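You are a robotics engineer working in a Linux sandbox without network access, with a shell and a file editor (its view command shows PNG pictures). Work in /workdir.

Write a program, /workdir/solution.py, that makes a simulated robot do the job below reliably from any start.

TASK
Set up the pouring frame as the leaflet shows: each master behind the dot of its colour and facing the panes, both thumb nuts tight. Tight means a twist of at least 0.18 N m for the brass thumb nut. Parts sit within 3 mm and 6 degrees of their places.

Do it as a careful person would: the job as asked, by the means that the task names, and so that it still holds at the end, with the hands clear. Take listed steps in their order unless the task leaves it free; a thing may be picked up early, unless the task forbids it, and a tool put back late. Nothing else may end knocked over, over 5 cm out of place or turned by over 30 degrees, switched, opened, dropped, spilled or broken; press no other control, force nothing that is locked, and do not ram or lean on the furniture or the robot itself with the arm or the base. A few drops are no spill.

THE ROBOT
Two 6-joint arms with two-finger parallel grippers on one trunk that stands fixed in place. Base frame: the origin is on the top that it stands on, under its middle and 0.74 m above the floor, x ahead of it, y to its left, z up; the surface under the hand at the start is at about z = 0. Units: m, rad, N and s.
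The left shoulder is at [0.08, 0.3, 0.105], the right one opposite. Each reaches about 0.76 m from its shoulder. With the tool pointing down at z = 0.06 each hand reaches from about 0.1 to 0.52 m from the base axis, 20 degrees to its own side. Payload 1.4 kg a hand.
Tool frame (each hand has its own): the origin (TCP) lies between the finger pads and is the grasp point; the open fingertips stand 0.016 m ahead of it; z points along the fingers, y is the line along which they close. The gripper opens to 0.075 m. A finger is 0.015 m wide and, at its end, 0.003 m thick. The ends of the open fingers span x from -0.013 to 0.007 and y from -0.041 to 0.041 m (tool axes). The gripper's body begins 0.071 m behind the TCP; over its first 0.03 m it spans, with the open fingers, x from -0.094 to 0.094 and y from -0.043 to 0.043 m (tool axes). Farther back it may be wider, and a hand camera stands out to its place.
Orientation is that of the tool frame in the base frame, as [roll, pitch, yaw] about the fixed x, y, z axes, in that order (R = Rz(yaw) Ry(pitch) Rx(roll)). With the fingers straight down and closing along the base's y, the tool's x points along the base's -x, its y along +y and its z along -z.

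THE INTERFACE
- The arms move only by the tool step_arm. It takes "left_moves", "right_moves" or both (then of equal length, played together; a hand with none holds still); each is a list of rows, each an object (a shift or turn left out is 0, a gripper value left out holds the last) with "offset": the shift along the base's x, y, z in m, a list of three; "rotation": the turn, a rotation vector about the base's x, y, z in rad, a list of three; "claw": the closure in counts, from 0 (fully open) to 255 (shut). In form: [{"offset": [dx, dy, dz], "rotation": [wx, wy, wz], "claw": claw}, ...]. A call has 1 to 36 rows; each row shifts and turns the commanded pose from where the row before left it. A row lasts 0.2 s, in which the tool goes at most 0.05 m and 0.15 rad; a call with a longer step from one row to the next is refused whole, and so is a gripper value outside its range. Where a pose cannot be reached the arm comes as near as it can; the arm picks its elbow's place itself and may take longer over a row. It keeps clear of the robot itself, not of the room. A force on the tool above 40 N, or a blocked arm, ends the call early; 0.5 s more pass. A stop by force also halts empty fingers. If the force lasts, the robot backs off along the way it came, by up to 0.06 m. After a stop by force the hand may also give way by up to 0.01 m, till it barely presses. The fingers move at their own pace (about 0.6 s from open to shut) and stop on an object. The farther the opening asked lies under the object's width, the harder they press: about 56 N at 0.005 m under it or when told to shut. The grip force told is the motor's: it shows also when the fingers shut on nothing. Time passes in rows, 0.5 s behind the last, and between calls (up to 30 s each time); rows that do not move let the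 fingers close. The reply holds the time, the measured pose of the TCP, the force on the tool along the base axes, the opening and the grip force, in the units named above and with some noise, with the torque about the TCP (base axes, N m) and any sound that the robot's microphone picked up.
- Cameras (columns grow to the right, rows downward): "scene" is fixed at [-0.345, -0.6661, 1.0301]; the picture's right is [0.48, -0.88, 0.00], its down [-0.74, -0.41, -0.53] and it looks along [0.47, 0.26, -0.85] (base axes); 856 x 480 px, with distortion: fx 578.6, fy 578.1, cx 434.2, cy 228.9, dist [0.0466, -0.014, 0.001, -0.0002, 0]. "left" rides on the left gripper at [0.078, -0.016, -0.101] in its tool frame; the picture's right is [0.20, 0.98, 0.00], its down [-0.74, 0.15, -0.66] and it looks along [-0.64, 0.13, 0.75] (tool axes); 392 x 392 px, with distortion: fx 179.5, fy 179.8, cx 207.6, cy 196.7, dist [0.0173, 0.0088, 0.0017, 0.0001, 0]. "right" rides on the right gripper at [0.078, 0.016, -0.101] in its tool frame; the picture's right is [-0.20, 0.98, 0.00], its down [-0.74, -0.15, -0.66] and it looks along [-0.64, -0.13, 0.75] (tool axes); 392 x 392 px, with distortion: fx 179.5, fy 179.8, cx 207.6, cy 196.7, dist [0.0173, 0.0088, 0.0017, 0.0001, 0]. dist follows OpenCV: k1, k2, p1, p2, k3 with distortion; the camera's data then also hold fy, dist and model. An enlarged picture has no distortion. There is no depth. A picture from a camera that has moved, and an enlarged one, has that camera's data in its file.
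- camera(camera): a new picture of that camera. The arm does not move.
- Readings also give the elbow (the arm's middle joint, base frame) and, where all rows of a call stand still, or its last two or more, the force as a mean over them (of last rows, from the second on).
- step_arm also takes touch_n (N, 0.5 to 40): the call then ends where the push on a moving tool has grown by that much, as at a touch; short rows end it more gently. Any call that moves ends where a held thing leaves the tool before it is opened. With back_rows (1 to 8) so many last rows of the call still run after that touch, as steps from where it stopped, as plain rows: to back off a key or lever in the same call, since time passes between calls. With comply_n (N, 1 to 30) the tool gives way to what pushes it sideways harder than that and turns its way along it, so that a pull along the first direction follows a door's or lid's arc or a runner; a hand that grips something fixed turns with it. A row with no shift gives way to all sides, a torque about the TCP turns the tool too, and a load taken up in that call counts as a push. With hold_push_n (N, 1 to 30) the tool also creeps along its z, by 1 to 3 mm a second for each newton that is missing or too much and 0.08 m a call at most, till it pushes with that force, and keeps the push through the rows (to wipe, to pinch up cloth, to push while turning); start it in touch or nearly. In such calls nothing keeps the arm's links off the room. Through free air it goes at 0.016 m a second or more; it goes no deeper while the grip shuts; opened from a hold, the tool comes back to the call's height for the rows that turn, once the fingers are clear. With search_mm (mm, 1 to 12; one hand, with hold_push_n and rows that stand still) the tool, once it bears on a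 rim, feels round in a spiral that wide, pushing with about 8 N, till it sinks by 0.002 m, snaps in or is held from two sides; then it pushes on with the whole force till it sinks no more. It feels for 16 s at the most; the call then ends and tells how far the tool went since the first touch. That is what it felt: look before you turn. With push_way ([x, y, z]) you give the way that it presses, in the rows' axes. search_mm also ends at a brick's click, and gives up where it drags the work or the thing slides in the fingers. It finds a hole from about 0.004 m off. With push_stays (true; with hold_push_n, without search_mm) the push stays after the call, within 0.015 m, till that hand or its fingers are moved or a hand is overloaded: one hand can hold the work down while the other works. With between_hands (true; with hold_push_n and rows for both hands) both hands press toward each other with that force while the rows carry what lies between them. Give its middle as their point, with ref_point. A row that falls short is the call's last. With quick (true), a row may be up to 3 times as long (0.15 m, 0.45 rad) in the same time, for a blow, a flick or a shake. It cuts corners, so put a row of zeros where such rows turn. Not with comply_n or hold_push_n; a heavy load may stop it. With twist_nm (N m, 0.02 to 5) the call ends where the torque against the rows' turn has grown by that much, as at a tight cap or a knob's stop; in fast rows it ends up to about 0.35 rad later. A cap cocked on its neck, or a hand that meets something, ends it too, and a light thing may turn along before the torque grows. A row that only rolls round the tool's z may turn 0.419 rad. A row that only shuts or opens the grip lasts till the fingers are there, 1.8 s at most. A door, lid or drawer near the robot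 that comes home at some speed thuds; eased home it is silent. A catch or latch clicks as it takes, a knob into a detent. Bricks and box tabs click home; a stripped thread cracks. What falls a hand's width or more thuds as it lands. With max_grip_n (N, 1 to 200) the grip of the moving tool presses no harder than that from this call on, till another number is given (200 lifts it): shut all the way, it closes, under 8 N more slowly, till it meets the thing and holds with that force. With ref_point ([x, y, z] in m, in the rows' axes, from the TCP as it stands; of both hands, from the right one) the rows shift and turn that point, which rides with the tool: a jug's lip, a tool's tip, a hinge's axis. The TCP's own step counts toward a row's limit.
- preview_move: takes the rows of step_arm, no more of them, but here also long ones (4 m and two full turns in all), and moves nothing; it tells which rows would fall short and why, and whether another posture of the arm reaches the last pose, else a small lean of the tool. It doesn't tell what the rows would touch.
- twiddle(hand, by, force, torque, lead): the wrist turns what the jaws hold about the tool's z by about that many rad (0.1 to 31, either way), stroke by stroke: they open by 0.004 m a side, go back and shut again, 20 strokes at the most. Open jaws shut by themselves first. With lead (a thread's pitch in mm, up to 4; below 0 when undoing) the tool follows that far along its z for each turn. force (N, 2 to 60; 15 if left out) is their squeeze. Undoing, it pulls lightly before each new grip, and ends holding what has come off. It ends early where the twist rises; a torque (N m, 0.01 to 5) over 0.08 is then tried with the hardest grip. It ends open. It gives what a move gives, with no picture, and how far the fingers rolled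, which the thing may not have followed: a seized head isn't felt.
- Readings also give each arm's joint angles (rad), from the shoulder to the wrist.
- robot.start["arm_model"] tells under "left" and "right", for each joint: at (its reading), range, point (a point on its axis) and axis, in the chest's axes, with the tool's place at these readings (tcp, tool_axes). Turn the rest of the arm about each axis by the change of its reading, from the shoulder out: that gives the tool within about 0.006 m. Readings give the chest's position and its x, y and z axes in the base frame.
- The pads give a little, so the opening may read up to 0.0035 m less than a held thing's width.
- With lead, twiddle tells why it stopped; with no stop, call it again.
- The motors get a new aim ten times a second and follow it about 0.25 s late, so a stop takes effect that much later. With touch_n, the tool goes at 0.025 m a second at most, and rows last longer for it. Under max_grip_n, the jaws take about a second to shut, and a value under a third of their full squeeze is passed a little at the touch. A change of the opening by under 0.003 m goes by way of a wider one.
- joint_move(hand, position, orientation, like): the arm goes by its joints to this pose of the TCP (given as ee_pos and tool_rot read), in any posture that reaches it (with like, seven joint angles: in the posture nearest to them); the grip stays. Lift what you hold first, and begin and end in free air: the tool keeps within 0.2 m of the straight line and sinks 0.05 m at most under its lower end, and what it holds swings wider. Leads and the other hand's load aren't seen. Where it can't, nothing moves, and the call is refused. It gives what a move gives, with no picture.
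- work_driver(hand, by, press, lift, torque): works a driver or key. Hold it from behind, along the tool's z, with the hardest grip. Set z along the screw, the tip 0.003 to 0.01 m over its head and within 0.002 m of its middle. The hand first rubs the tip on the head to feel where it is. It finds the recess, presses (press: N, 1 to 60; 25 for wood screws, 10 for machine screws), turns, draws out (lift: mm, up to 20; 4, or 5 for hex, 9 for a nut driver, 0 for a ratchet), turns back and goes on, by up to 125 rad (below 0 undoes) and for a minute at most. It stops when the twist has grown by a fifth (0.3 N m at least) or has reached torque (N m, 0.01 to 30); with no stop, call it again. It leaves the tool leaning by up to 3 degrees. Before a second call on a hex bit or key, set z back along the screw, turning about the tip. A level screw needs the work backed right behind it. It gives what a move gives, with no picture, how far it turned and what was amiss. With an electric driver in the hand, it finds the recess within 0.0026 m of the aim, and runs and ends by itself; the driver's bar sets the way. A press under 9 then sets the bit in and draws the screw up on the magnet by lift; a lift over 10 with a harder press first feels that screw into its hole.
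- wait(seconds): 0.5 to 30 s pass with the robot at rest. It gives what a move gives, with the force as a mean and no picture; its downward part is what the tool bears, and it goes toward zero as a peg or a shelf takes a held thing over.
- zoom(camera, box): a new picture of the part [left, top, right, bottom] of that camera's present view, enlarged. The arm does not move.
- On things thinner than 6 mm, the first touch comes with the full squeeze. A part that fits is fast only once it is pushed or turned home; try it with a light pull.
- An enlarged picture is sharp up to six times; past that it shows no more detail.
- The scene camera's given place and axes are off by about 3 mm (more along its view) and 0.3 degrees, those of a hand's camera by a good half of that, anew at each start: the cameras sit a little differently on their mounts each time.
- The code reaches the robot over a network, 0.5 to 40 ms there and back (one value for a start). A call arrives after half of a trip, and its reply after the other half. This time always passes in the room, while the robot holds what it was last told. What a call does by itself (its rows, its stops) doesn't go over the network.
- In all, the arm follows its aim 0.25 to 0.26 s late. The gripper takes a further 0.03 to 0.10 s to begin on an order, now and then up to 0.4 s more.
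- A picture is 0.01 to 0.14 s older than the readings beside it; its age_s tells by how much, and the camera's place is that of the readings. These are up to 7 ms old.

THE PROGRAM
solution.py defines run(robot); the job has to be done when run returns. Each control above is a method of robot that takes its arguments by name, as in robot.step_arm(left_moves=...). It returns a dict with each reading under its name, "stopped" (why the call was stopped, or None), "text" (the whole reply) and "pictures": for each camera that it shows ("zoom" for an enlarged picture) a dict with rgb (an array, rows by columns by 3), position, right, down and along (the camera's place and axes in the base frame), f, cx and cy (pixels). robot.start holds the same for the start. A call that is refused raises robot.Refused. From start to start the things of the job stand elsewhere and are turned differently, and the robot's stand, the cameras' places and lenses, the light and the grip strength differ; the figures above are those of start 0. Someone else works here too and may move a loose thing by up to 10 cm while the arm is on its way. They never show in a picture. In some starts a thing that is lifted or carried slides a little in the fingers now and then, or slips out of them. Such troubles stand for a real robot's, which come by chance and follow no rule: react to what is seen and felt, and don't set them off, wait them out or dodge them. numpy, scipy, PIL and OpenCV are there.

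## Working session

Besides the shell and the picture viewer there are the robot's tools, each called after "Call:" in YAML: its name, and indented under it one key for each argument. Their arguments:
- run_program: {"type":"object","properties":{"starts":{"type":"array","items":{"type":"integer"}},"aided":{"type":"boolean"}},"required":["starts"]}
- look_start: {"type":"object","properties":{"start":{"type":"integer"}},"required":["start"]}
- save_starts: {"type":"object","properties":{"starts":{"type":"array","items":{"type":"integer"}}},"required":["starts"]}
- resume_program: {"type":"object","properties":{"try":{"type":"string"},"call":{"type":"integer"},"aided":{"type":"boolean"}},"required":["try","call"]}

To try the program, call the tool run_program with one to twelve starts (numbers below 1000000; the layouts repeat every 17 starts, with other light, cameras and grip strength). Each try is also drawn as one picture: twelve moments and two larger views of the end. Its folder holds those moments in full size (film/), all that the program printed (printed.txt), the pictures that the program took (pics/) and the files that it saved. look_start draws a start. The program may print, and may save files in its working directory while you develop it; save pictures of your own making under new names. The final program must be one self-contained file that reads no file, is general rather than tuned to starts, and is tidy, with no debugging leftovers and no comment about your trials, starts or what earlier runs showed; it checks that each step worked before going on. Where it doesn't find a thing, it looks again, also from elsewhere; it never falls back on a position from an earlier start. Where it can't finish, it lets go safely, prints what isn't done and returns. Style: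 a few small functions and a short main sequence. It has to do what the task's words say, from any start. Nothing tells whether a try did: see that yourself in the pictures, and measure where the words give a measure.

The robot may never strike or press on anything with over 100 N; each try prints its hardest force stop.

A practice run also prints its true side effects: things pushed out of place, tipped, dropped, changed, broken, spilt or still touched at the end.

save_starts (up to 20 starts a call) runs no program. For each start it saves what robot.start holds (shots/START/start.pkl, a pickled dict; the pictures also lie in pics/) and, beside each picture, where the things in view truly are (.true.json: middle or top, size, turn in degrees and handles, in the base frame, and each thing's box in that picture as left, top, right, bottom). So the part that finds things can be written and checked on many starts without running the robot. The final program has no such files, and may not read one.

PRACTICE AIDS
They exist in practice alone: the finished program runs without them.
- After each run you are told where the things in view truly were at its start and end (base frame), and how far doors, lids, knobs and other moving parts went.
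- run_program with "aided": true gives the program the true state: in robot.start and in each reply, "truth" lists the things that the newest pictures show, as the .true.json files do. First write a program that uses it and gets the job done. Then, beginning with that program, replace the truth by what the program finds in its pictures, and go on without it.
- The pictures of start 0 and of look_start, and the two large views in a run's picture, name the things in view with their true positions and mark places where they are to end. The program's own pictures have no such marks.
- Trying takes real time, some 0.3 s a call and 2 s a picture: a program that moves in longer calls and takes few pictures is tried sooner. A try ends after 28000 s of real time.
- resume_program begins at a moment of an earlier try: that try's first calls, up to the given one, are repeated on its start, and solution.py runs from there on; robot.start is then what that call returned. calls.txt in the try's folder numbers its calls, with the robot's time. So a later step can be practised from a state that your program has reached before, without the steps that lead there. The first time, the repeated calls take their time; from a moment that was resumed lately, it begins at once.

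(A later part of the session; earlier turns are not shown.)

```bash
cd /workdir; wc -l dev/[a-k]_*.py; cat dev/a_geom.py dev/b_vision.py
```

```text
  189 dev/a_geom.py
  129 dev/b_vision.py
  121 dev/c_shapes.py
   94 dev/d_kin.py
  129 dev/e_arm.py
  185 dev/f_sight.py
  150 dev/g_plan.py
  191 dev/h_hands.py
  287 dev/i_find.py
  143 dev/k_main.py
 1618 total
"""Sets up the pouring frame: formers, masters, dividers, panes, top plate and thumb nuts."""
import copy
import itertools

import cv2
import numpy as np
from numpy.linalg import inv, norm
from scipy.optimize import least_squares, linear_sum_assignment
from scipy.spatial import ConvexHull
from scipy.spatial.transform import Rotation

MM = 0.001
DEG = np.pi / 180
UP = np.array([0.0, 0.0, 1.0])


class Trouble(Exception):
    """A step did not work; the text says why."""


# ---------------------------------------------------------------- poses

def unit(v):
    return np.asarray(v, float) / norm(v)


def turn(vector):
    return cv2.Rodrigues(np.asarray(vector, float))[0]


def turn_vector(matrix):
    return Rotation.from_matrix(matrix).as_rotvec()


def pose(rot=np.eye(3), pos=(0, 0, 0)):
    T = np.tile(np.eye(4), np.broadcast_shapes(np.shape(rot)[:-2], np.shape(pos)[:-1]) + (1, 1))
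    T[..., :3, :3], T[..., :3, 3] = rot, pos
    return T


def shift(x=0.0, y=0.0, z=0.0):
    return pose(pos=np.stack(np.broadcast_arrays(x, y, z), -1))


def flat(x, y, yaw=0.0, z=0.0):
    return pose(turn(UP * yaw), (x, y, z))


def yaw_of(T):
    return np.arctan2(T[1, 0] - T[0, 1], T[0, 0] + T[1, 1])


def level(T, z=0.0):
    """The same place and heading, upright at that height."""
    return flat(T[0, 3], T[1, 3], yaw_of(T), z)


def tilt_of(T):
    return np.arccos(np.clip(T[2, 2], -1, 1))


def swung(T, centre, axis, degrees):
    """T turned by each of these angles about an axis through the centre."""
    return [pose(turn(np.asarray(axis) * a * DEG), centre) @ shift(*-np.asarray(centre)) @ T for a in degrees]


def act(T, points):
    return np.asarray(points) @ np.swapaxes(T[..., :3, :3], -1, -2) + (T[:, None, :3, 3] if T.ndim > 2 else T[:3, 3])


def nudge(T, x):
    """T turned by x[:3] and shifted by x[3:], in its own axes."""
    return T @ pose(turn(x[:3]), x[3:])


def offset(A, B):
    """The nudge that takes A to B."""
    D = inv(A) @ B
    return np.concatenate([turn_vector(D[..., :3, :3]), D[..., :3, 3]], -1)


def adjoint(T):
    """Maps a nudge of (A @ T) to the same nudge of A."""
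    R = T[:3, :3]
    return np.block([[R, np.zeros((3, 3))], [np.cross(T[:3, 3], R.T).T, R]])


def spread(degrees, millimetres):
    """Covariance of a nudge."""
    return np.diag(np.r_[np.ones(3) * degrees * DEG, np.ones(3) * millimetres * MM] ** 2)


# ---------------------------------------------------------------- shapes (built from mm)

def box(xs, ys, zs):
    return np.array(list(itertools.product(xs, ys, zs))) * MM


def outline(corners, z):
    return np.c_[np.array(corners, float), np.full(len(corners), z)] * MM


def ring(radius, z, x=0, y=0, n=24):
    a = np.arange(n) * 2 * np.pi / n
    return outline(np.c_[x + radius * np.cos(a), y + radius * np.sin(a)], z)


def rect(hx, hy, z, x=0, y=0):
    return outline([(x - hx, y - hy), (x + hx, y - hy), (x + hx, y + hy), (x - hx, y + hy)], z)


def lathe(profile, x=0, y=0, n=24):
    return np.vstack([ring(r, z, x, y, n) for r, z in profile])


def face(points, x):
    """Points (y, z) on an upright face."""
    return np.c_[np.broadcast_to(x, len(points)), points] * MM


def disc(radius, z):
    return ring(radius, 0, 0, z)[:, :2] / MM


def slab(points, x):
    return np.vstack([face(points, x), face(points, -x)])


class Block:
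    """A convex solid."""

    def __init__(self, points):
        hull = ConvexHull(points)
        eq = hull.equations
        self.points, self.planes = points, np.unique(eq.round(7), axis=0)
        self.edges = np.array([np.r_[points[np.delete(face, k)].ravel(), eq[i], eq[j]]
                               for i, face in enumerate(hull.simplices) for k, j in enumerate(hull.neighbors[i])
                               if j > i and eq[i, :3] @ eq[j, :3] < 0.99999])

    def seen_edges(self, eye):
        """Its outline and the sharp edges that face the eye."""
        E = self.edges
        a, b = E[:, 6:9] @ eye + E[:, 9] > 0, E[:, 10:13] @ eye + E[:, 13] > 0
        return E[(a != b) | (a & b & ((E[:, 6:9] * E[:, 10:13]).sum(1) < 0.5)), :6]

    def hides(self, points, eye, grow):
        a = points @ self.planes[:, :3].T + self.planes[:, 3] - grow
        b = self.planes[:, :3] @ eye + self.planes[:, 3] - grow
        t = a / np.where(np.abs(a - b) < 1e-12, 1e-12, a - b)
        return np.where(a > 0, np.where(b > 0, 2, t), 0).max(1) < np.where((b > 0) & (a <= 0), t, 1).min(1)

    def skin(self, step):
        """Points about step apart all over its surface."""
        cloud = []
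        for a, b, c in self.points[ConvexHull(self.points).simplices]:
            n = int(max(norm(b - a), norm(c - a)) / step * 1.5) + 1
            u, v = np.mgrid[:n + 1, :n + 1].reshape(2, -1, 1) / n
            cloud.append((a + u * (b - a) + v * (c - a))[(u + v)[:, 0] <= 1.0001])
        cloud = np.vstack([self.points] + cloud)
        return cloud[np.unique(np.round(cloud / step), axis=0, return_index=True)[1]]


class Shape:
    """What a thing looks like: outlined solids (clear ones hide nothing), closed loops, open lines, and covers that only hide."""

    def __init__(self, solids=(), loops=(), lines=(), covers=(), clear=False):
        self.solids, covers = [Block(s) for s in solids], [Block(c) for c in covers]
        self.blocks, self.hiders = (self.solids, covers) if clear else (self.solids + covers,) * 2
        self.lines = np.vstack([np.zeros((0, 6))] + [np.c_[p, np.roll(p, -1, 0)] for p in loops]
                               + [np.c_[p[:-1], p[1:]] for p in lines])
        self.points = np.vstack([self.lines[:, :3]] + [b.points for b in self.blocks])
        self.length = np.ptp(self.points, axis=0).max()
        self.skin = np.vstack([b.skin(max(4 * MM, self.length / 16)) for b in self.blocks] or [self.points])
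        self.middle = self.skin.mean(0)
        self.boxes = [box(*zip(b.points.min(0) / MM, b.points.max(0) / MM)) for b in self.blocks]

    def joined(self, parts):
        """One shape of this and of the parts that stand in it."""
        whole = copy.copy(self)
        for part in parts:
            blocks = [Block(act(part.anchor, solid.points)) for solid in part.shape.solids]
            whole.solids, whole.hiders = whole.solids + blocks, whole.hiders + blocks * bool(part.shape.hiders)
            whole.points = np.vstack([whole.points, act(part.anchor, part.shape.points)])
        return whole

    def resting(self, x, y, floor, tilt):
        """Its pose when it lies on the floor, so much tilted, with its middle over x, y."""
        T = pose(turn([0, tilt * DEG, 0])) @ shift(*-self.middle)
        return shift(x, y, floor - act(T, self.points)[:, 2].min()) @ T


# ---------------------------------------------------------------- pictures

class View:
    """An undistorted picture. Poses named C are in its camera's axes."""

    def __init__(self, picture):
        self.rgb, self.f = picture["rgb"], picture["f"]
        self.centre = np.array([picture["cx"], picture["cy"]])
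        u, _, v = np.linalg.svd(np.column_stack([picture["right"], picture["down"], picture["along"]]))
        self.T = pose(u @ v, picture["position"])
        self.tone = cv2.GaussianBlur(np.sqrt(self.rgb.astype(np.float32) / 255 + 0.02), (0, 0), 0.8)
        self.screens = []

    def pixels(self, points):
        return self.centre + self.f * points[..., :2] / np.maximum(points[..., 2:], 1e-3)

    def rays(self, uv):
        return np.concatenate([(uv - self.centre) / self.f, np.ones_like(uv[..., :1])], -1)

    def inside(self, uv):
        return ((uv > 3) & (uv < np.array(self.rgb.shape[1::-1]) - 4)).all(-1)

    def read(self, image, uv):
        uv = uv.astype(np.float32)
        return cv2.remap(image, uv[..., 0], uv[..., 1], cv2.INTER_LINEAR, borderMode=cv2.BORDER_REPLICATE)

    def samples(self, shape, C, step=5):
        """Points along the visible edges of a shape: (points, their pixels, the edges' normals there)."""
        eye = inv(C)[:3, 3]
        E = np.vstack([shape.lines] + [s.seen_edges(eye) for s in shape.solids])
        a, b = act(C, E[:, :3]), act(C, E[:, 3:])
        length = np.minimum(norm(self.pixels(a) - self.pixels(b), axis=1), 2000)
        ends = np.r_[0, np.cumsum(length)]
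        t = np.arange(step / 2, ends[-1], step)
        k = np.searchsorted(ends, t, "right") - 1
        along = E[k, 3:] - E[k, :3]
        points = E[k, :3] + ((t - ends[k]) / length[k])[:, None] * along
        keep = self.inside(self.pixels(act(C, points))) & (act(C, points)[:, 2] > 0.02)
        points, along = points[keep], along[keep]
        for other, D, grow in [(shape, C, -0.4 * MM)] + self.screens:
            for block in other.hiders:
                keep = ~block.hides(act(inv(D) @ C, points), inv(D)[:3, 3], grow)
                points, along = points[keep], along[keep]
        uv = self.pixels(act(C, points))
        d = self.pixels(act(C, points + 1e-3 * along)) - uv
        return points, uv, d[:, ::-1] * [1, -1] / (norm(d, axis=1)[:, None] + 1e-12)

    def nearest_edges(self, uv, normals, reach):
        """How far along each normal the likeliest edge lies, and how strong it is."""
        t = np.arange(-reach - 1, reach + 1.01, 0.5)
        line = uv[:, None] + t[None, :, None] * normals[:, None]
        beside = (normals[:, ::-1] * [1, -1])[:, None]
        profile = sum(self.read(self.tone, line + k * beside) for k in (-1, 0, 1)) / 3
        slope, t = norm(profile[:, 2:] - profile[:, :-2], axis=2), t[2:-2]
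        before, here, after = slope[:, :-2], slope[:, 1:-1], slope[:, 2:]
        merit = np.where((here >= after) & (here > before), np.sqrt(here) * np.exp(-0.5 * (t / (0.6 * reach)) ** 2), 0)
        k = np.arange(len(uv)), merit.argmax(1)
        bend = np.minimum(before[k] - 2 * here[k] + after[k], -1e-9)
        found = merit[k] > 0
        return np.where(found, t[k[1]] + 0.25 * (before[k] - after[k]) / bend, 0), here[k] * found


def pixel_rates(view, C, points, directions):
    """How fast each point's pixel moves in its direction as C is nudged."""
    Q = act(C, points)
    g = np.c_[directions, -(directions * Q[:, :2]).sum(1) / Q[:, 2]] * (view.f / Q[:, 2:]) @ C[:3, :3]
    return np.c_[np.cross(points, g), g]


def slide_into_place(view, shape, starts, reach, doubt):
    """Slides each start pose over the picture by up to reach (m); gives the best start and its likeliest slid pose."""
    reach = reach * view.f / norm(act(starts[0], shape.middle))
    k = max(1.0, reach / 25)
    small = cv2.resize(view.tone, None, fx=1 / k, fy=1 / k, interpolation=cv2.INTER_AREA)
    gx, gy, r = cv2.Sobel(small, -1, 1, 0) / 8, cv2.Sobel(small, -1, 0, 1) / 8, int(reach / k) + 1
    maps = []
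    for a in np.arange(8) * np.pi / 8:
        across = norm(gx * np.cos(a) + gy * np.sin(a), axis=2)
        lengthwise = norm(gy * np.cos(a) - gx * np.sin(a), axis=2)
        maps.append(np.pad(cv2.GaussianBlur(np.tanh((across - lengthwise) / 0.02).astype(np.float32), (0, 0), 1), r + 2))
    start, best, most = starts[0], starts[0], -1.0
    for C in starts:
        points, uv, normals = view.samples(shape, C, 3 * k)
        if len(points) < 8:
            continue
        score = np.zeros((2 * r + 1, 2 * r + 1), np.float32)
        sectors = np.round(np.arctan2(normals[:, 1], normals[:, 0]) * 8 / np.pi).astype(int) % 8
        for (x, y), sector in zip(((uv + 0.5) / k).astype(int) + 2, sectors):
            score += maps[sector][y:y + 2 * r + 1, x:x + 2 * r + 1]
        if score.max() / np.sqrt(len(uv)) > most:
            most = score.max() / np.sqrt(len(uv))
            y, x = np.unravel_index(score.argmax(), score.shape)
            start, best, middle = C, C, points.mean(0)
            goal = view.pixels(act(C, middle)) + k * np.array([x - r, y - r])
            for _ in range(3):
                J = pixel_rates(view, best, np.array([middle, middle]), np.eye(2))
                best = nudge(best, doubt @ J.T @ np.linalg.solve(J @ doubt @ J.T, goal - view.pixels(act(best, middle))))
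    return start, best


def fit_edges(views, shape, C, expected, doubt, reaches=(8, 6, 4, 3, 2.5, 2)):
    """Refines C on the edges, given an expected pose and its covariance: (C, information, share of edges met).

    In that share, the edges across a long thing count as much as those along it."""
    prior = inv(doubt)
    for reach in reaches:
        matches = []
        for view in views:
            points, uv, normals = view.samples(shape, C)
            if len(points):
                along, strength = view.nearest_edges(uv, normals, reach)
                matches.append((view, points, uv + along[:, None] * normals, normals, np.clip(strength / 0.03, 0, 1)))
        if sum(len(m[1]) for m in matches) < 12:
            return C, np.zeros((6, 6)), 0.0
        for _ in range(3):
            info, pull, met = np.zeros((6, 6)), -prior @ offset(expected, C), []
            for view, points, found, normals, trust in matches:
                miss = ((found - view.pixels(act(C, points))) * normals).sum(1)
                J = pixel_rates(view, C, points, normals)
                weight = 0.5 * trust * (trust > 0.25) / (1 + (miss / (0.25 * reach)) ** 2)
                info += J.T @ (J * weight[:, None])
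                pull += J.T @ (weight * miss)
                met.append((trust > 0.25) & (np.abs(miss) < 1.0))
            C = nudge(C, np.linalg.solve(info + prior, pull))
    normals = np.vstack([m[3] for m in matches])
    shares = (normals @ np.linalg.eigh(normals.T @ normals)[1]) ** 2 + 0.02
    return C, info, (np.concatenate(met) @ shares / shares.sum(0)).mean()
```

```bash
cd /workdir; cat dev/c_shapes.py dev/d_kin.py dev/e_arm.py
```

```text
CELLS, WALLS, GROOVES, STUDS = (75, 25, -25, -75), (50, 0, -50), (14.4, -14.4), (109, -109)
DOTS, DECK, PILLAR_TOP, PLATE_TOP, THREAD_TOP, STUD_TOP = -31, 16, 86, 96, 101.5, 112
MASTER_HOLES, DIVIDER_SLOTS, PANE_SLOTS = (66, 22, -22, -66), (-55, 0, 55), (-20.8, 20.8)


def frame_shape():
    loops = [ring(7, DECK, DOTS, y) for y in CELLS] + [ring(5.35, DECK, 0, y) for y in CELLS]
    loops += [rect(13.4, 4.4, DECK, 0, y) for y in WALLS]
    half = [(21.7, 118.9), (21.7, 97.2), (18.2, 97.2), (18.2, 105.4), (10.6, 105.4), (10.6, 97.2)]
    lines, covers = [], []
    for s in (1, -1):
        loops += [outline([(x, s * y) for x, y in half + [(-x, y) for x, y in half[::-1]]], 85.8),
                  ring(2, STUD_TOP, 0, s * 109, 12)]
        lines += [box([x], [s * y], (18, 85)) for x in (-21.8, 21.8) for y in (97.1, 119)]
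        covers += [box((-21.7, 21.7), (s * 97.2, s * 118.9), (DECK, 85.8)), lathe([(3, 86), (3, 111.5)], 0, s * 109, 8)]
    return Shape([box((-41.7, 41.7), (-127.8, 127.8), (0, 15.7))], loops, lines, covers)


def master_shapes():
    stem = lathe([(1.5, 0), (2, 0.6), (2, 18)], n=8)
    band = [np.vstack([slab(disc(11.1, 28.7), 4.4), slab(disc(11.55, 28.7), 2.4)]), stem]
    rim, bore = disc(11.8, 28.7), disc(8.9, 28.7)
    thick, inner = (np.interp(p[:, 1], (17.4, 28.7, 40), (2.3, 2.1, 5)) for p in (rim, bore))
    signet = [np.vstack([slab(rim, thick), box((-4.2, 4.2), (-5.2, 5.2), [41.2])]), stem]
    stone = [slab(disc(11.1, 28.7), 2), lathe([(2.8, 39.3), (5.15, 45.5), (3.8, 47)], n=8), stem]
    a = np.linspace(-1.4, 2.3, 12)
    lobes = [np.r_[np.c_[6.4 + 6.5 * np.sin(a), 32.3 + 6.5 * np.cos(a)], [(1.1, 18)]] * (s, 1) for s in (1, -1)]
    return {"gold": Shape(band, [face(disc(9.8, 28.7), x) for x in (-4.4, 4.4)]),
            "silver": Shape(signet, [face(bore, inner), face(bore, -inner)]),
            "copper": Shape(stone, [face(disc(9.75, 28.7), x) for x in (-2, 2)]),
            "teal": Shape([stem], lines=[face(lobe, x) for lobe in lobes for x in (-2.95, 2.95)],
                          covers=[slab(np.r_[lobe, [(0, 18)]], 2.95) for lobe in lobes])}


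FRAME, MASTERS = frame_shape(), master_shapes()
FORMER = Shape([lathe([(3.3, 0), (4, 0.7), (4, 7)]), lathe([(7.95, 6.9), (7.95, 15.9), (4.85, 22)])], [ring(3.53, 22)])
NUT = Shape([lathe([(8, 0), (8, 6)]), lathe([(12.9, 5.9), (12.9, 14.9), (12.15, 16)])], [ring(3.3, 16), ring(12.15, 16)])
DIVIDER = Shape([box((-2.75, 2.75), (-11.8, 11.8), (0.2, 79.8))])
PANE = Shape([box((-1.8, 1.8), (-102.8, 102.8), (0.2, 69.8))], clear=True)
PLATE = Shape([box((-21.7, 21.7), (-118.7, 118.7), (0.2, 9.75))],
              [rect(10, 17, 10, 0, y) for y in CELLS] + [ring(3.45, 10, 0, y) for y in STUDS], clear=True,
              covers=[box(xs, ys, (0.2, 9.75)) for xs, ys in [((s * 10, s * 21.7), (-92, 92)) for s in (1, -1)]
                      + [((-21.7, 21.7), ys) for ys in ((-118.7, -92), (-58, -42), (-8, 8), (42, 58), (92, 118.7))]])
MASTER_BOARD = Shape([box((-45.9, 45.9), (-90, 90), (0, 13.9))],
                     [ring(r, 14, x, y) for y in MASTER_HOLES for x, r in ((-24.2, 4.6), (24.2, 3.2))])
DIVIDER_BOARD = Shape([box((-84.9, 84.9), (-27.85, 27.85), (0, 14.9))])
PANE_BOARD = Shape([box((-36.85, 36.85), (-110.9, 110.9), (0, 14.9))])
BOARDS = {"master board": MASTER_BOARD, "divider board": DIVIDER_BOARD, "pane board": PANE_BOARD}

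FINGER = Shape(covers=[np.vstack([box((x, 6.2), (0, t), [z]) for x, t, z in rows]) for rows in (
    [(-5.5, 2.6, 15.5), (-29.3, 7.4, -12.1), (-38.4, 11.8, -22.6)],
    [(-38.4, 11.8, -22.6), (-64, 20, -41), (-93, 25, -51), (-93, 28, -62)])])
FINGER_EDGE = np.array([(6.15, 52.71, -30.84), (6.19, 44.89, -12.12), (6.24, 40.06, 14.46), (6.24, 37.5, 14.46),
                        (-6.44, 37.5, 14.18), (-38.41, 38.88, -22.59)]) * MM
OPEN_FINGERS = Shape(lines=[FINGER_EDGE, FINGER_EDGE * [1, -1, 1]])


# ---------------------------------------------------------------- how each kind of part is handled

PINCH = shift(z=11 * MM)


def grips(width, floor, closing="y", lean=30, places=(0,), cost=0.0):
    """Ways to hold a part across its width, the fingertips down to floor: (tool pose on the part, width, cost)."""
    ways = []
    for a, along in itertools.product(np.arange(-lean, lean + 1, 7.5) * DEG, places):
        spot = shift(along * MM, 0, (floor + 4.5 * np.cos(a) + 6 * abs(np.sin(a))) * MM)
        tool = flat(0, 0, np.pi / 2 if closing == "x" else 0) @ spot @ pose(turn([0, np.pi + a, 0])) @ inv(PINCH)
        ways.append((tool, width * MM, cost + a ** 2 + (along / 80) ** 2))
    return ways


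def pane_grips():
    """Grips between the dividers; those that keep the near end out of the hand camera's view cost more."""
    for tool, width, cost in grips(4, 57, "x", 45, (-75, -68, -32, -25, -18, 18, 25, 32, 68, 75)):
        x, _, z = act(inv(tool), PANE.points).T
        yield tool, width, cost + 4 * (x > 74 * MM + 0.09 * (z + 101 * MM)).any()


def fallen_grips(kind, T, floors):
    """Ways to hold a part that has fallen over: across its waist, with a corner of the pads where it lies low."""
    waist, across = act(T, kind.waist), unit(np.cross(UP, T[:3, 2]))
    girth = kind.shape.skin[np.abs((kind.shape.skin - kind.waist)[:, 2]) < 4 * MM]
    width, heading = np.ptp(act(T, girth) @ across), np.arctan2(-across[0], across[1])
    for floor, yaw, a in itertools.product(floors, (heading, heading + np.pi), np.arange(-45, 38, 7.5) * DEG):
        lack = max(0, 1 - (waist[2] - floor - 0.8 * MM) / ((4.5 * np.cos(a) + 6 * abs(np.sin(a))) * MM))
        pad = PINCH @ shift(-6 * MM * np.sign(a) * lack, 0, 4.5 * MM * lack)
        if lack < 0.85:
            yield inv(T) @ flat(*waist[:2], yaw, waist[2]) @ pose(turn([0, np.pi + a, 0])) @ inv(pad), width, 6 * lack


class Kind:
    """sink: how far it goes into its place; turns: in how many ways it can be turned there; rests: the tilts at which
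    it can lie on the table; waist: where along its axis it is taken when it has fallen over."""

    def __init__(self, shape, sink, turns, ways, rests=(), waist=0.0):
        self.shape, self.sink, self.grips, self.rests, self.waist = shape, sink * MM, ways, rests, UP * waist * MM
        self.turns = np.array([flat(0, 0, 2 * np.pi * k / turns) for k in range(turns)])
        self.round, small = turns > 2, shape.points.max() < 0.05
        # A round part can be taken a little askew: it comes straight between the pads.
        sways = swung(np.eye(4), self.waist, (1, 0, 0), (0, -15, 15) if self.round else (0,))
        self.approaches = np.vstack([self.turns @ sway for sway in sways])
        self.play = (spread((1.5, 1.5, 5), 0.7) if self.round else spread((3, 3, 5), 0.5) if small
                     else spread((0.7, 1.5, 0.4), (0.5, 1, 0.5)))
        self.slack = spread((0.7, 0.7, 0.5), (0.8, 0.4, 0.8)) if shape is PANE else spread((0.7, 2, 0.5), (1.5, 0.4, 1.5))


KINDS = {
    "former": Kind(FORMER, 7, 24, grips(16, 9.3, lean=45), (0, 90, 50), 16),
    "gold": Kind(MASTERS["gold"], 9, 2, grips(9, 27, "x", 45) + grips(23, 23, cost=1), (90,), 28.7),
    "silver": Kind(MASTERS["silver"], 9, 2, grips(11, 28, "x", 45) + grips(23, 23, cost=1), (90,), 28.7),
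    "copper": Kind(MASTERS["copper"], 9, 2, grips(10, 35, "x", 45, cost=1) + grips(22, 23), (85,), 28.7),
    "teal": Kind(MASTERS["teal"], 9, 2, grips(6, 25, "x", 45) + grips(26, 27, cost=1), (90,), 32.3),
    "divider": Kind(DIVIDER, 10, 2, grips(6, 62, "x", 45) + grips(24, 64, lean=45, cost=8), (90,), 70),
    "pane": Kind(PANE, 70, 2, list(pane_grips())),
    "plate": Kind(PLATE, 26, 2, grips(44, 1.8, "x", places=(-25, 0, 25)), (0,)),
    "nut": Kind(NUT, 10.5, 24, grips(26, 4), (0, 90, 50), 11),
}
COUNTS = {"former": 4, "divider": 3, "pane": 2, "nut": 2}


# ---------------------------------------------------------------- the arm's geometry, from its own base

BASES = {"left": np.array([0.06, 0.3, 0.0]), "right": np.array([0.06, -0.3, 0.0])}
UPPER_ARM, FOREARM, CRANK, WRIST, SHOULDER_OUT, SHOULDER_UP = 0.264, 0.2522, 0.2405, 0.074, 0.02, 0.105
PALM_TO_TCP = np.array([0.044, 0.0, 0.1661])
LOWEST = np.array([-2.583, -1.536, CRANK + 0.25, -1.536, -1.535, -2.059])
HIGHEST = np.array([2.583, 2.059, 3.054, 1.536, 1.535, 2.059])
MASSES = np.array([1.3, 1.0, 0.45, 0.35, 0.7])


def forward(q):
    """For joint angles (..., 6): the tool's pose, the places of four joints from the shoulder on, and their axes."""
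    a = np.moveaxis(np.asarray(q, float), -1, 0)[..., None]
    out = np.concatenate([np.cos(a[0]), np.sin(a[0]), 0 * a[0]], -1)
    across = np.cross(UP, out)
    upper, fore, last = (np.sin(b) * out + np.cos(b) * UP for b in (a[1], a[1] + a[2] - CRANK, a[1] + a[2] + a[3]))
    places = np.cumsum([SHOULDER_OUT * out + SHOULDER_UP * UP, UPPER_ARM * upper, FOREARM * fore, WRIST * last], 0)
    normal = np.cross(across, last)
    z = np.cos(a[4]) * last - np.sin(a[4]) * across
    x = np.cos(a[5]) * normal + np.sin(a[5]) * np.cross(z, normal)
    R = np.stack([x, np.cross(z, x), z], -1)
    return pose(R, places[3] + R @ PALM_TO_TCP), places, (across, across, across, normal)


def inverse(T):
    """Joint angles for tool poses; a pose out of reach gives a straight elbow."""
    R = T[..., :3, :3]
    palm = T[..., :3, 3] - R @ PALM_TO_TCP
    yaw = np.arctan2(palm[..., 1], palm[..., 0])
    c, s = np.cos(yaw)[..., None], np.sin(yaw)[..., None]
    out, across, up = c * R[..., 0, :] + s * R[..., 1, :], c * R[..., 1, :] - s * R[..., 0, :], R[..., 2, :]
    pitch = np.arctan2(out[..., 2], up[..., 2]) % (2 * np.pi)
    normal = np.cos(pitch)[..., None] * out - np.sin(pitch)[..., None] * up
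    r = np.hypot(palm[..., 0], palm[..., 1]) - WRIST * np.sin(pitch) - SHOULDER_OUT
    h = palm[..., 2] - WRIST * np.cos(pitch) - SHOULDER_UP
    bend = np.arccos(np.clip((r * r + h * h - UPPER_ARM ** 2 - FOREARM ** 2) / (2 * UPPER_ARM * FOREARM), -1, 1))
    lift = np.arctan2(r, h) - np.arctan2(FOREARM * np.sin(bend), UPPER_ARM + FOREARM * np.cos(bend))
    return np.stack([yaw, lift, bend + CRANK, pitch - lift - bend - CRANK, -np.arcsin(np.clip(across[..., 2], -1, 1)),
                     np.arctan2(-normal[..., 1], normal[..., 0])], -1)


def leeway(q):
    """How far the joints are from their nearest limit."""
    return np.minimum(q - LOWEST, HIGHEST - q).min(-1)


def gravity_torques(q):
    T, places, axes = forward(q)
    centres = [*(places[:-1] + places[1:]) / 2, places[3], T[..., :3, 3] + T[..., :3, :3] @ (-0.039, 0, -0.096)]
    levers = [sum(m * (c - place) for m, c in zip(MASSES[k:], centres[k:])) for k, place in enumerate(places)]
    return np.stack([9.81 * (np.cross(UP, lever) * axis).sum(-1) for lever, axis in zip(levers, axes)], -1)


class Calibration:
    """Where the tool truly is at given readings: joint offsets, flex under gravity, and a tilt and shift of the base."""

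    USUAL = np.r_[np.zeros(6), np.array([0.05, 0.05, 0.3, 0.8, 0, -0.5]) * DEG, np.zeros(9)]
    SIZES = np.r_[np.array([3, 1, 1.5, 3, 2, 2, 0.03, 0.1, 0.2, 0.4, 0.3, 0.5]) * DEG, np.array([20, 20, 8]) * MM,
                  np.full(3, 0.2 * DEG), np.full(3, 0.5 * MM)]

    def __init__(self, base):
        self.base, self.sightings = base, []
        self.adopt(np.zeros(len(self.SIZES)))

    def adopt(self, x):
        self.x, e = x, self.USUAL + x * self.SIZES
        self.offsets, self.flex = e[:6], e[6:10]
        self.stand, self.hand = pose(turn([*e[10:12], 0]), self.base + e[12:15]), nudge(np.eye(4), e[15:])

    def bend(self, q):
        return self.offsets + (self.flex * gravity_torques(q)) @ np.eye(6)[1:5]

    def tool(self, q):
        return self.stand @ forward(q + self.bend(q))[0] @ self.hand

    def joints(self, T):
        q = inverse(inv(self.stand) @ T @ inv(self.hand))
        return q - self.bend(q - self.bend(q))

    def learn(self, q, T, doubt):
        """Takes in that the tool was seen at T, with that covariance, while the joints read q."""
        self.sightings.append((q, T, np.linalg.cholesky(inv(doubt + spread(0.15, 0.7))).T))
        self.refit()

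    def refit(self):
        qs, Ts, weights = (np.array(column) for column in zip(*self.sightings))

        def misses(x):
            self.adopt(x)
            return np.r_[(weights @ offset(Ts, self.tool(qs))[..., None]).ravel(), x]

        self.adopt(least_squares(misses, self.x, loss="soft_l1", f_scale=2, max_nfev=8).x)


# ---------------------------------------------------------------- cameras and arms

MOUNTS = {"left": pose(turn([-0.59938, -0.48795, 1.30454]), (0.07772, -0.016, -0.10148)),
          "right": pose(turn([-0.51501, -0.63291, 1.69051]), (0.07733, 0.01608, -0.1011))}
FULLY_OPEN = 0.075


class Camera:
    """The fixed camera."""

    doubt = spread(0.3, 3)

    def __init__(self, robot, name):
        self.robot, self.name, self.wide = robot, name, View(robot.start["pictures"][name])

    @property
    def pose(self):
        return self.wide.T

    @property
    def eye(self):
        return self.pose

    def screens(self):
        return []

    def view(self, points=None, margin=0.0):
        """A new picture, enlarged round the points (base frame); None where they are out of sight."""
        size = np.array(self.wide.rgb.shape[1::-1])
        low, high = np.zeros(2), size
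        if points is not None:
            points = act(inv(self.eye), points)
            uv, scale = self.wide.pixels(points), self.wide.f / np.median(norm(points, axis=1))
            low, high = np.maximum(uv.min(0) - margin * scale, 0), np.minimum(uv.max(0) + margin * scale, size)
            if (high - low).min() < 4:
                return None
            half = np.minimum(np.maximum(high - low, size * max(1 / 6, scale * MM / 4)), size) / 2
            middle = np.clip((low + high) / 2, half, size - half)
            low, high = middle - half, middle + half
        reply = self.robot.zoom(camera=self.name, box=[int(round(v)) for v in (*low, *high)])
        return View(reply["pictures"]["zoom"])


class Arm(Camera):
    """One arm with its hand camera. Its pose is the tool's true pose, as far as that is known."""

    known = sure = True

    def __init__(self, robot, name):
        super().__init__(robot, name)
        self.truth, self.mount, self.load = Calibration(BASES[name]), MOUNTS[name], None
        self.note(robot.start)
        self.aim, self.fell_short = self.read, False

    @property
    def pose(self):
        return self.truth.tool(self.q)

    @property
    def eye(self):
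        return self.pose @ self.mount

    @property
    def doubt(self):
        count = len(self.truth.sightings)
        return spread(4, 15) if count == 0 else spread(1.5, 8) if count < 4 else spread(0.4, 3)

    def screens(self):
        return [(FINGER, self.pose @ np.diag([1, s, 1, 1]) @ shift(y=self.width / 2)) for s in (1, -1)]

    def note(self, reply):
        turned = Rotation.from_euler("xyz", reply[self.name + "_tool_rot"]).as_matrix()
        self.read = pose(turned, reply[self.name + "_ee_pos"] - BASES[self.name])
        self.q, self.width, self.reply = inverse(self.read), reply[self.name + "_gripper_width"], reply

    def send(self, rows, **options):
        """Plays the rows; False where a call ended early."""
        for k in range(0, len(rows), 36):
            try:
                self.note(self.robot.step_arm(**{self.name + "_moves": rows[k:k + 36]}, **options))
            except self.robot.Refused as refusal:
                self.aim = self.read
                raise Trouble("a move was refused (%s)" % refusal)
            self.fell_short = any("out of reach" in key for key in self.reply)
            if self.reply["stopped"] or self.fell_short:
                self.aim = self.read
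                break
        if self.load and (self.width < 1.5 * MM or "left the tool" in (self.reply["stopped"] or "")):
            part, self.load = self.load, None
            part.lose()
            raise Trouble("the %s slipped out of the fingers" % part.name)
        return not (self.reply["stopped"] or self.fell_short)

    def follow(self, path, pace=0.04, trust=1.0, **options):
        """Goes through the joint angles, in straight lines; trust is the share of the last miss to make up for."""
        poses = [nudge(self.aim, trust * offset(self.aim, self.read)), *forward(np.atleast_2d(path))[0]]
        steps = offset(np.array(poses[:-1]), np.array(poses[1:]))
        lengths = np.maximum(norm(steps[:, :3], axis=1) / (2.6 * pace), norm(steps[:, 3:], axis=1) / pace) + 1e-6
        ends = np.r_[0, np.cumsum(lengths)]
        t = np.linspace(0, 1, int(ends[-1] * 1.25) + 2)
        marks = np.interp(t - 0.25 * np.sin(2 * np.pi * t) / (2 * np.pi), ends / ends[-1], np.arange(len(ends)))
        legs = np.minimum(marks.astype(int), len(steps) - 1)
        stops = [nudge(poses[k], (m - k) * steps[k]) for m, k in zip(marks, legs)]
        self.aim = stops[-1]
        return self.send([{"offset": (B - A)[:3, 3].tolist(), "rotation": turn_vector(B[:3, :3] @ A[:3, :3].T).tolist()}
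                          for A, B in zip(stops, stops[1:])], **options)

    def glide(self, T, pace=0.02, trust=0.6, **options):
        return self.follow(self.truth.joints(T), pace, trust, **options)

    def settle(self, T, tolerance=1 * MM):
        """Goes straight to T and corrects until the tool is there."""
        first = 0.6 if norm(offset(self.aim, self.read)[3:]) < 3 * MM else 1.0
        for trust in (first, 0.7, 0.6, 0.5, 0.5, 0.4, 0.4, 0.4, 0.3, 0.3):
            self.glide(T, trust=trust)
            miss = offset(T, self.pose)
            if norm(miss[3:]) < tolerance and norm(miss[:3]) < tolerance * 8:
                break
        return norm(miss[3:]) < tolerance + 2 * MM

    def set_jaws(self, width):
        self.send([{"claw": int(round(255 * np.clip(1 - width / FULLY_OPEN, 0, 1)))}])

    def shut_on(self, width):
        """Shuts the fingers; tells whether they hold something of that width."""
        self.set_jaws(0)
        return max(width - 5 * MM, 1.5 * MM) < self.width < width + 3 * MM
```

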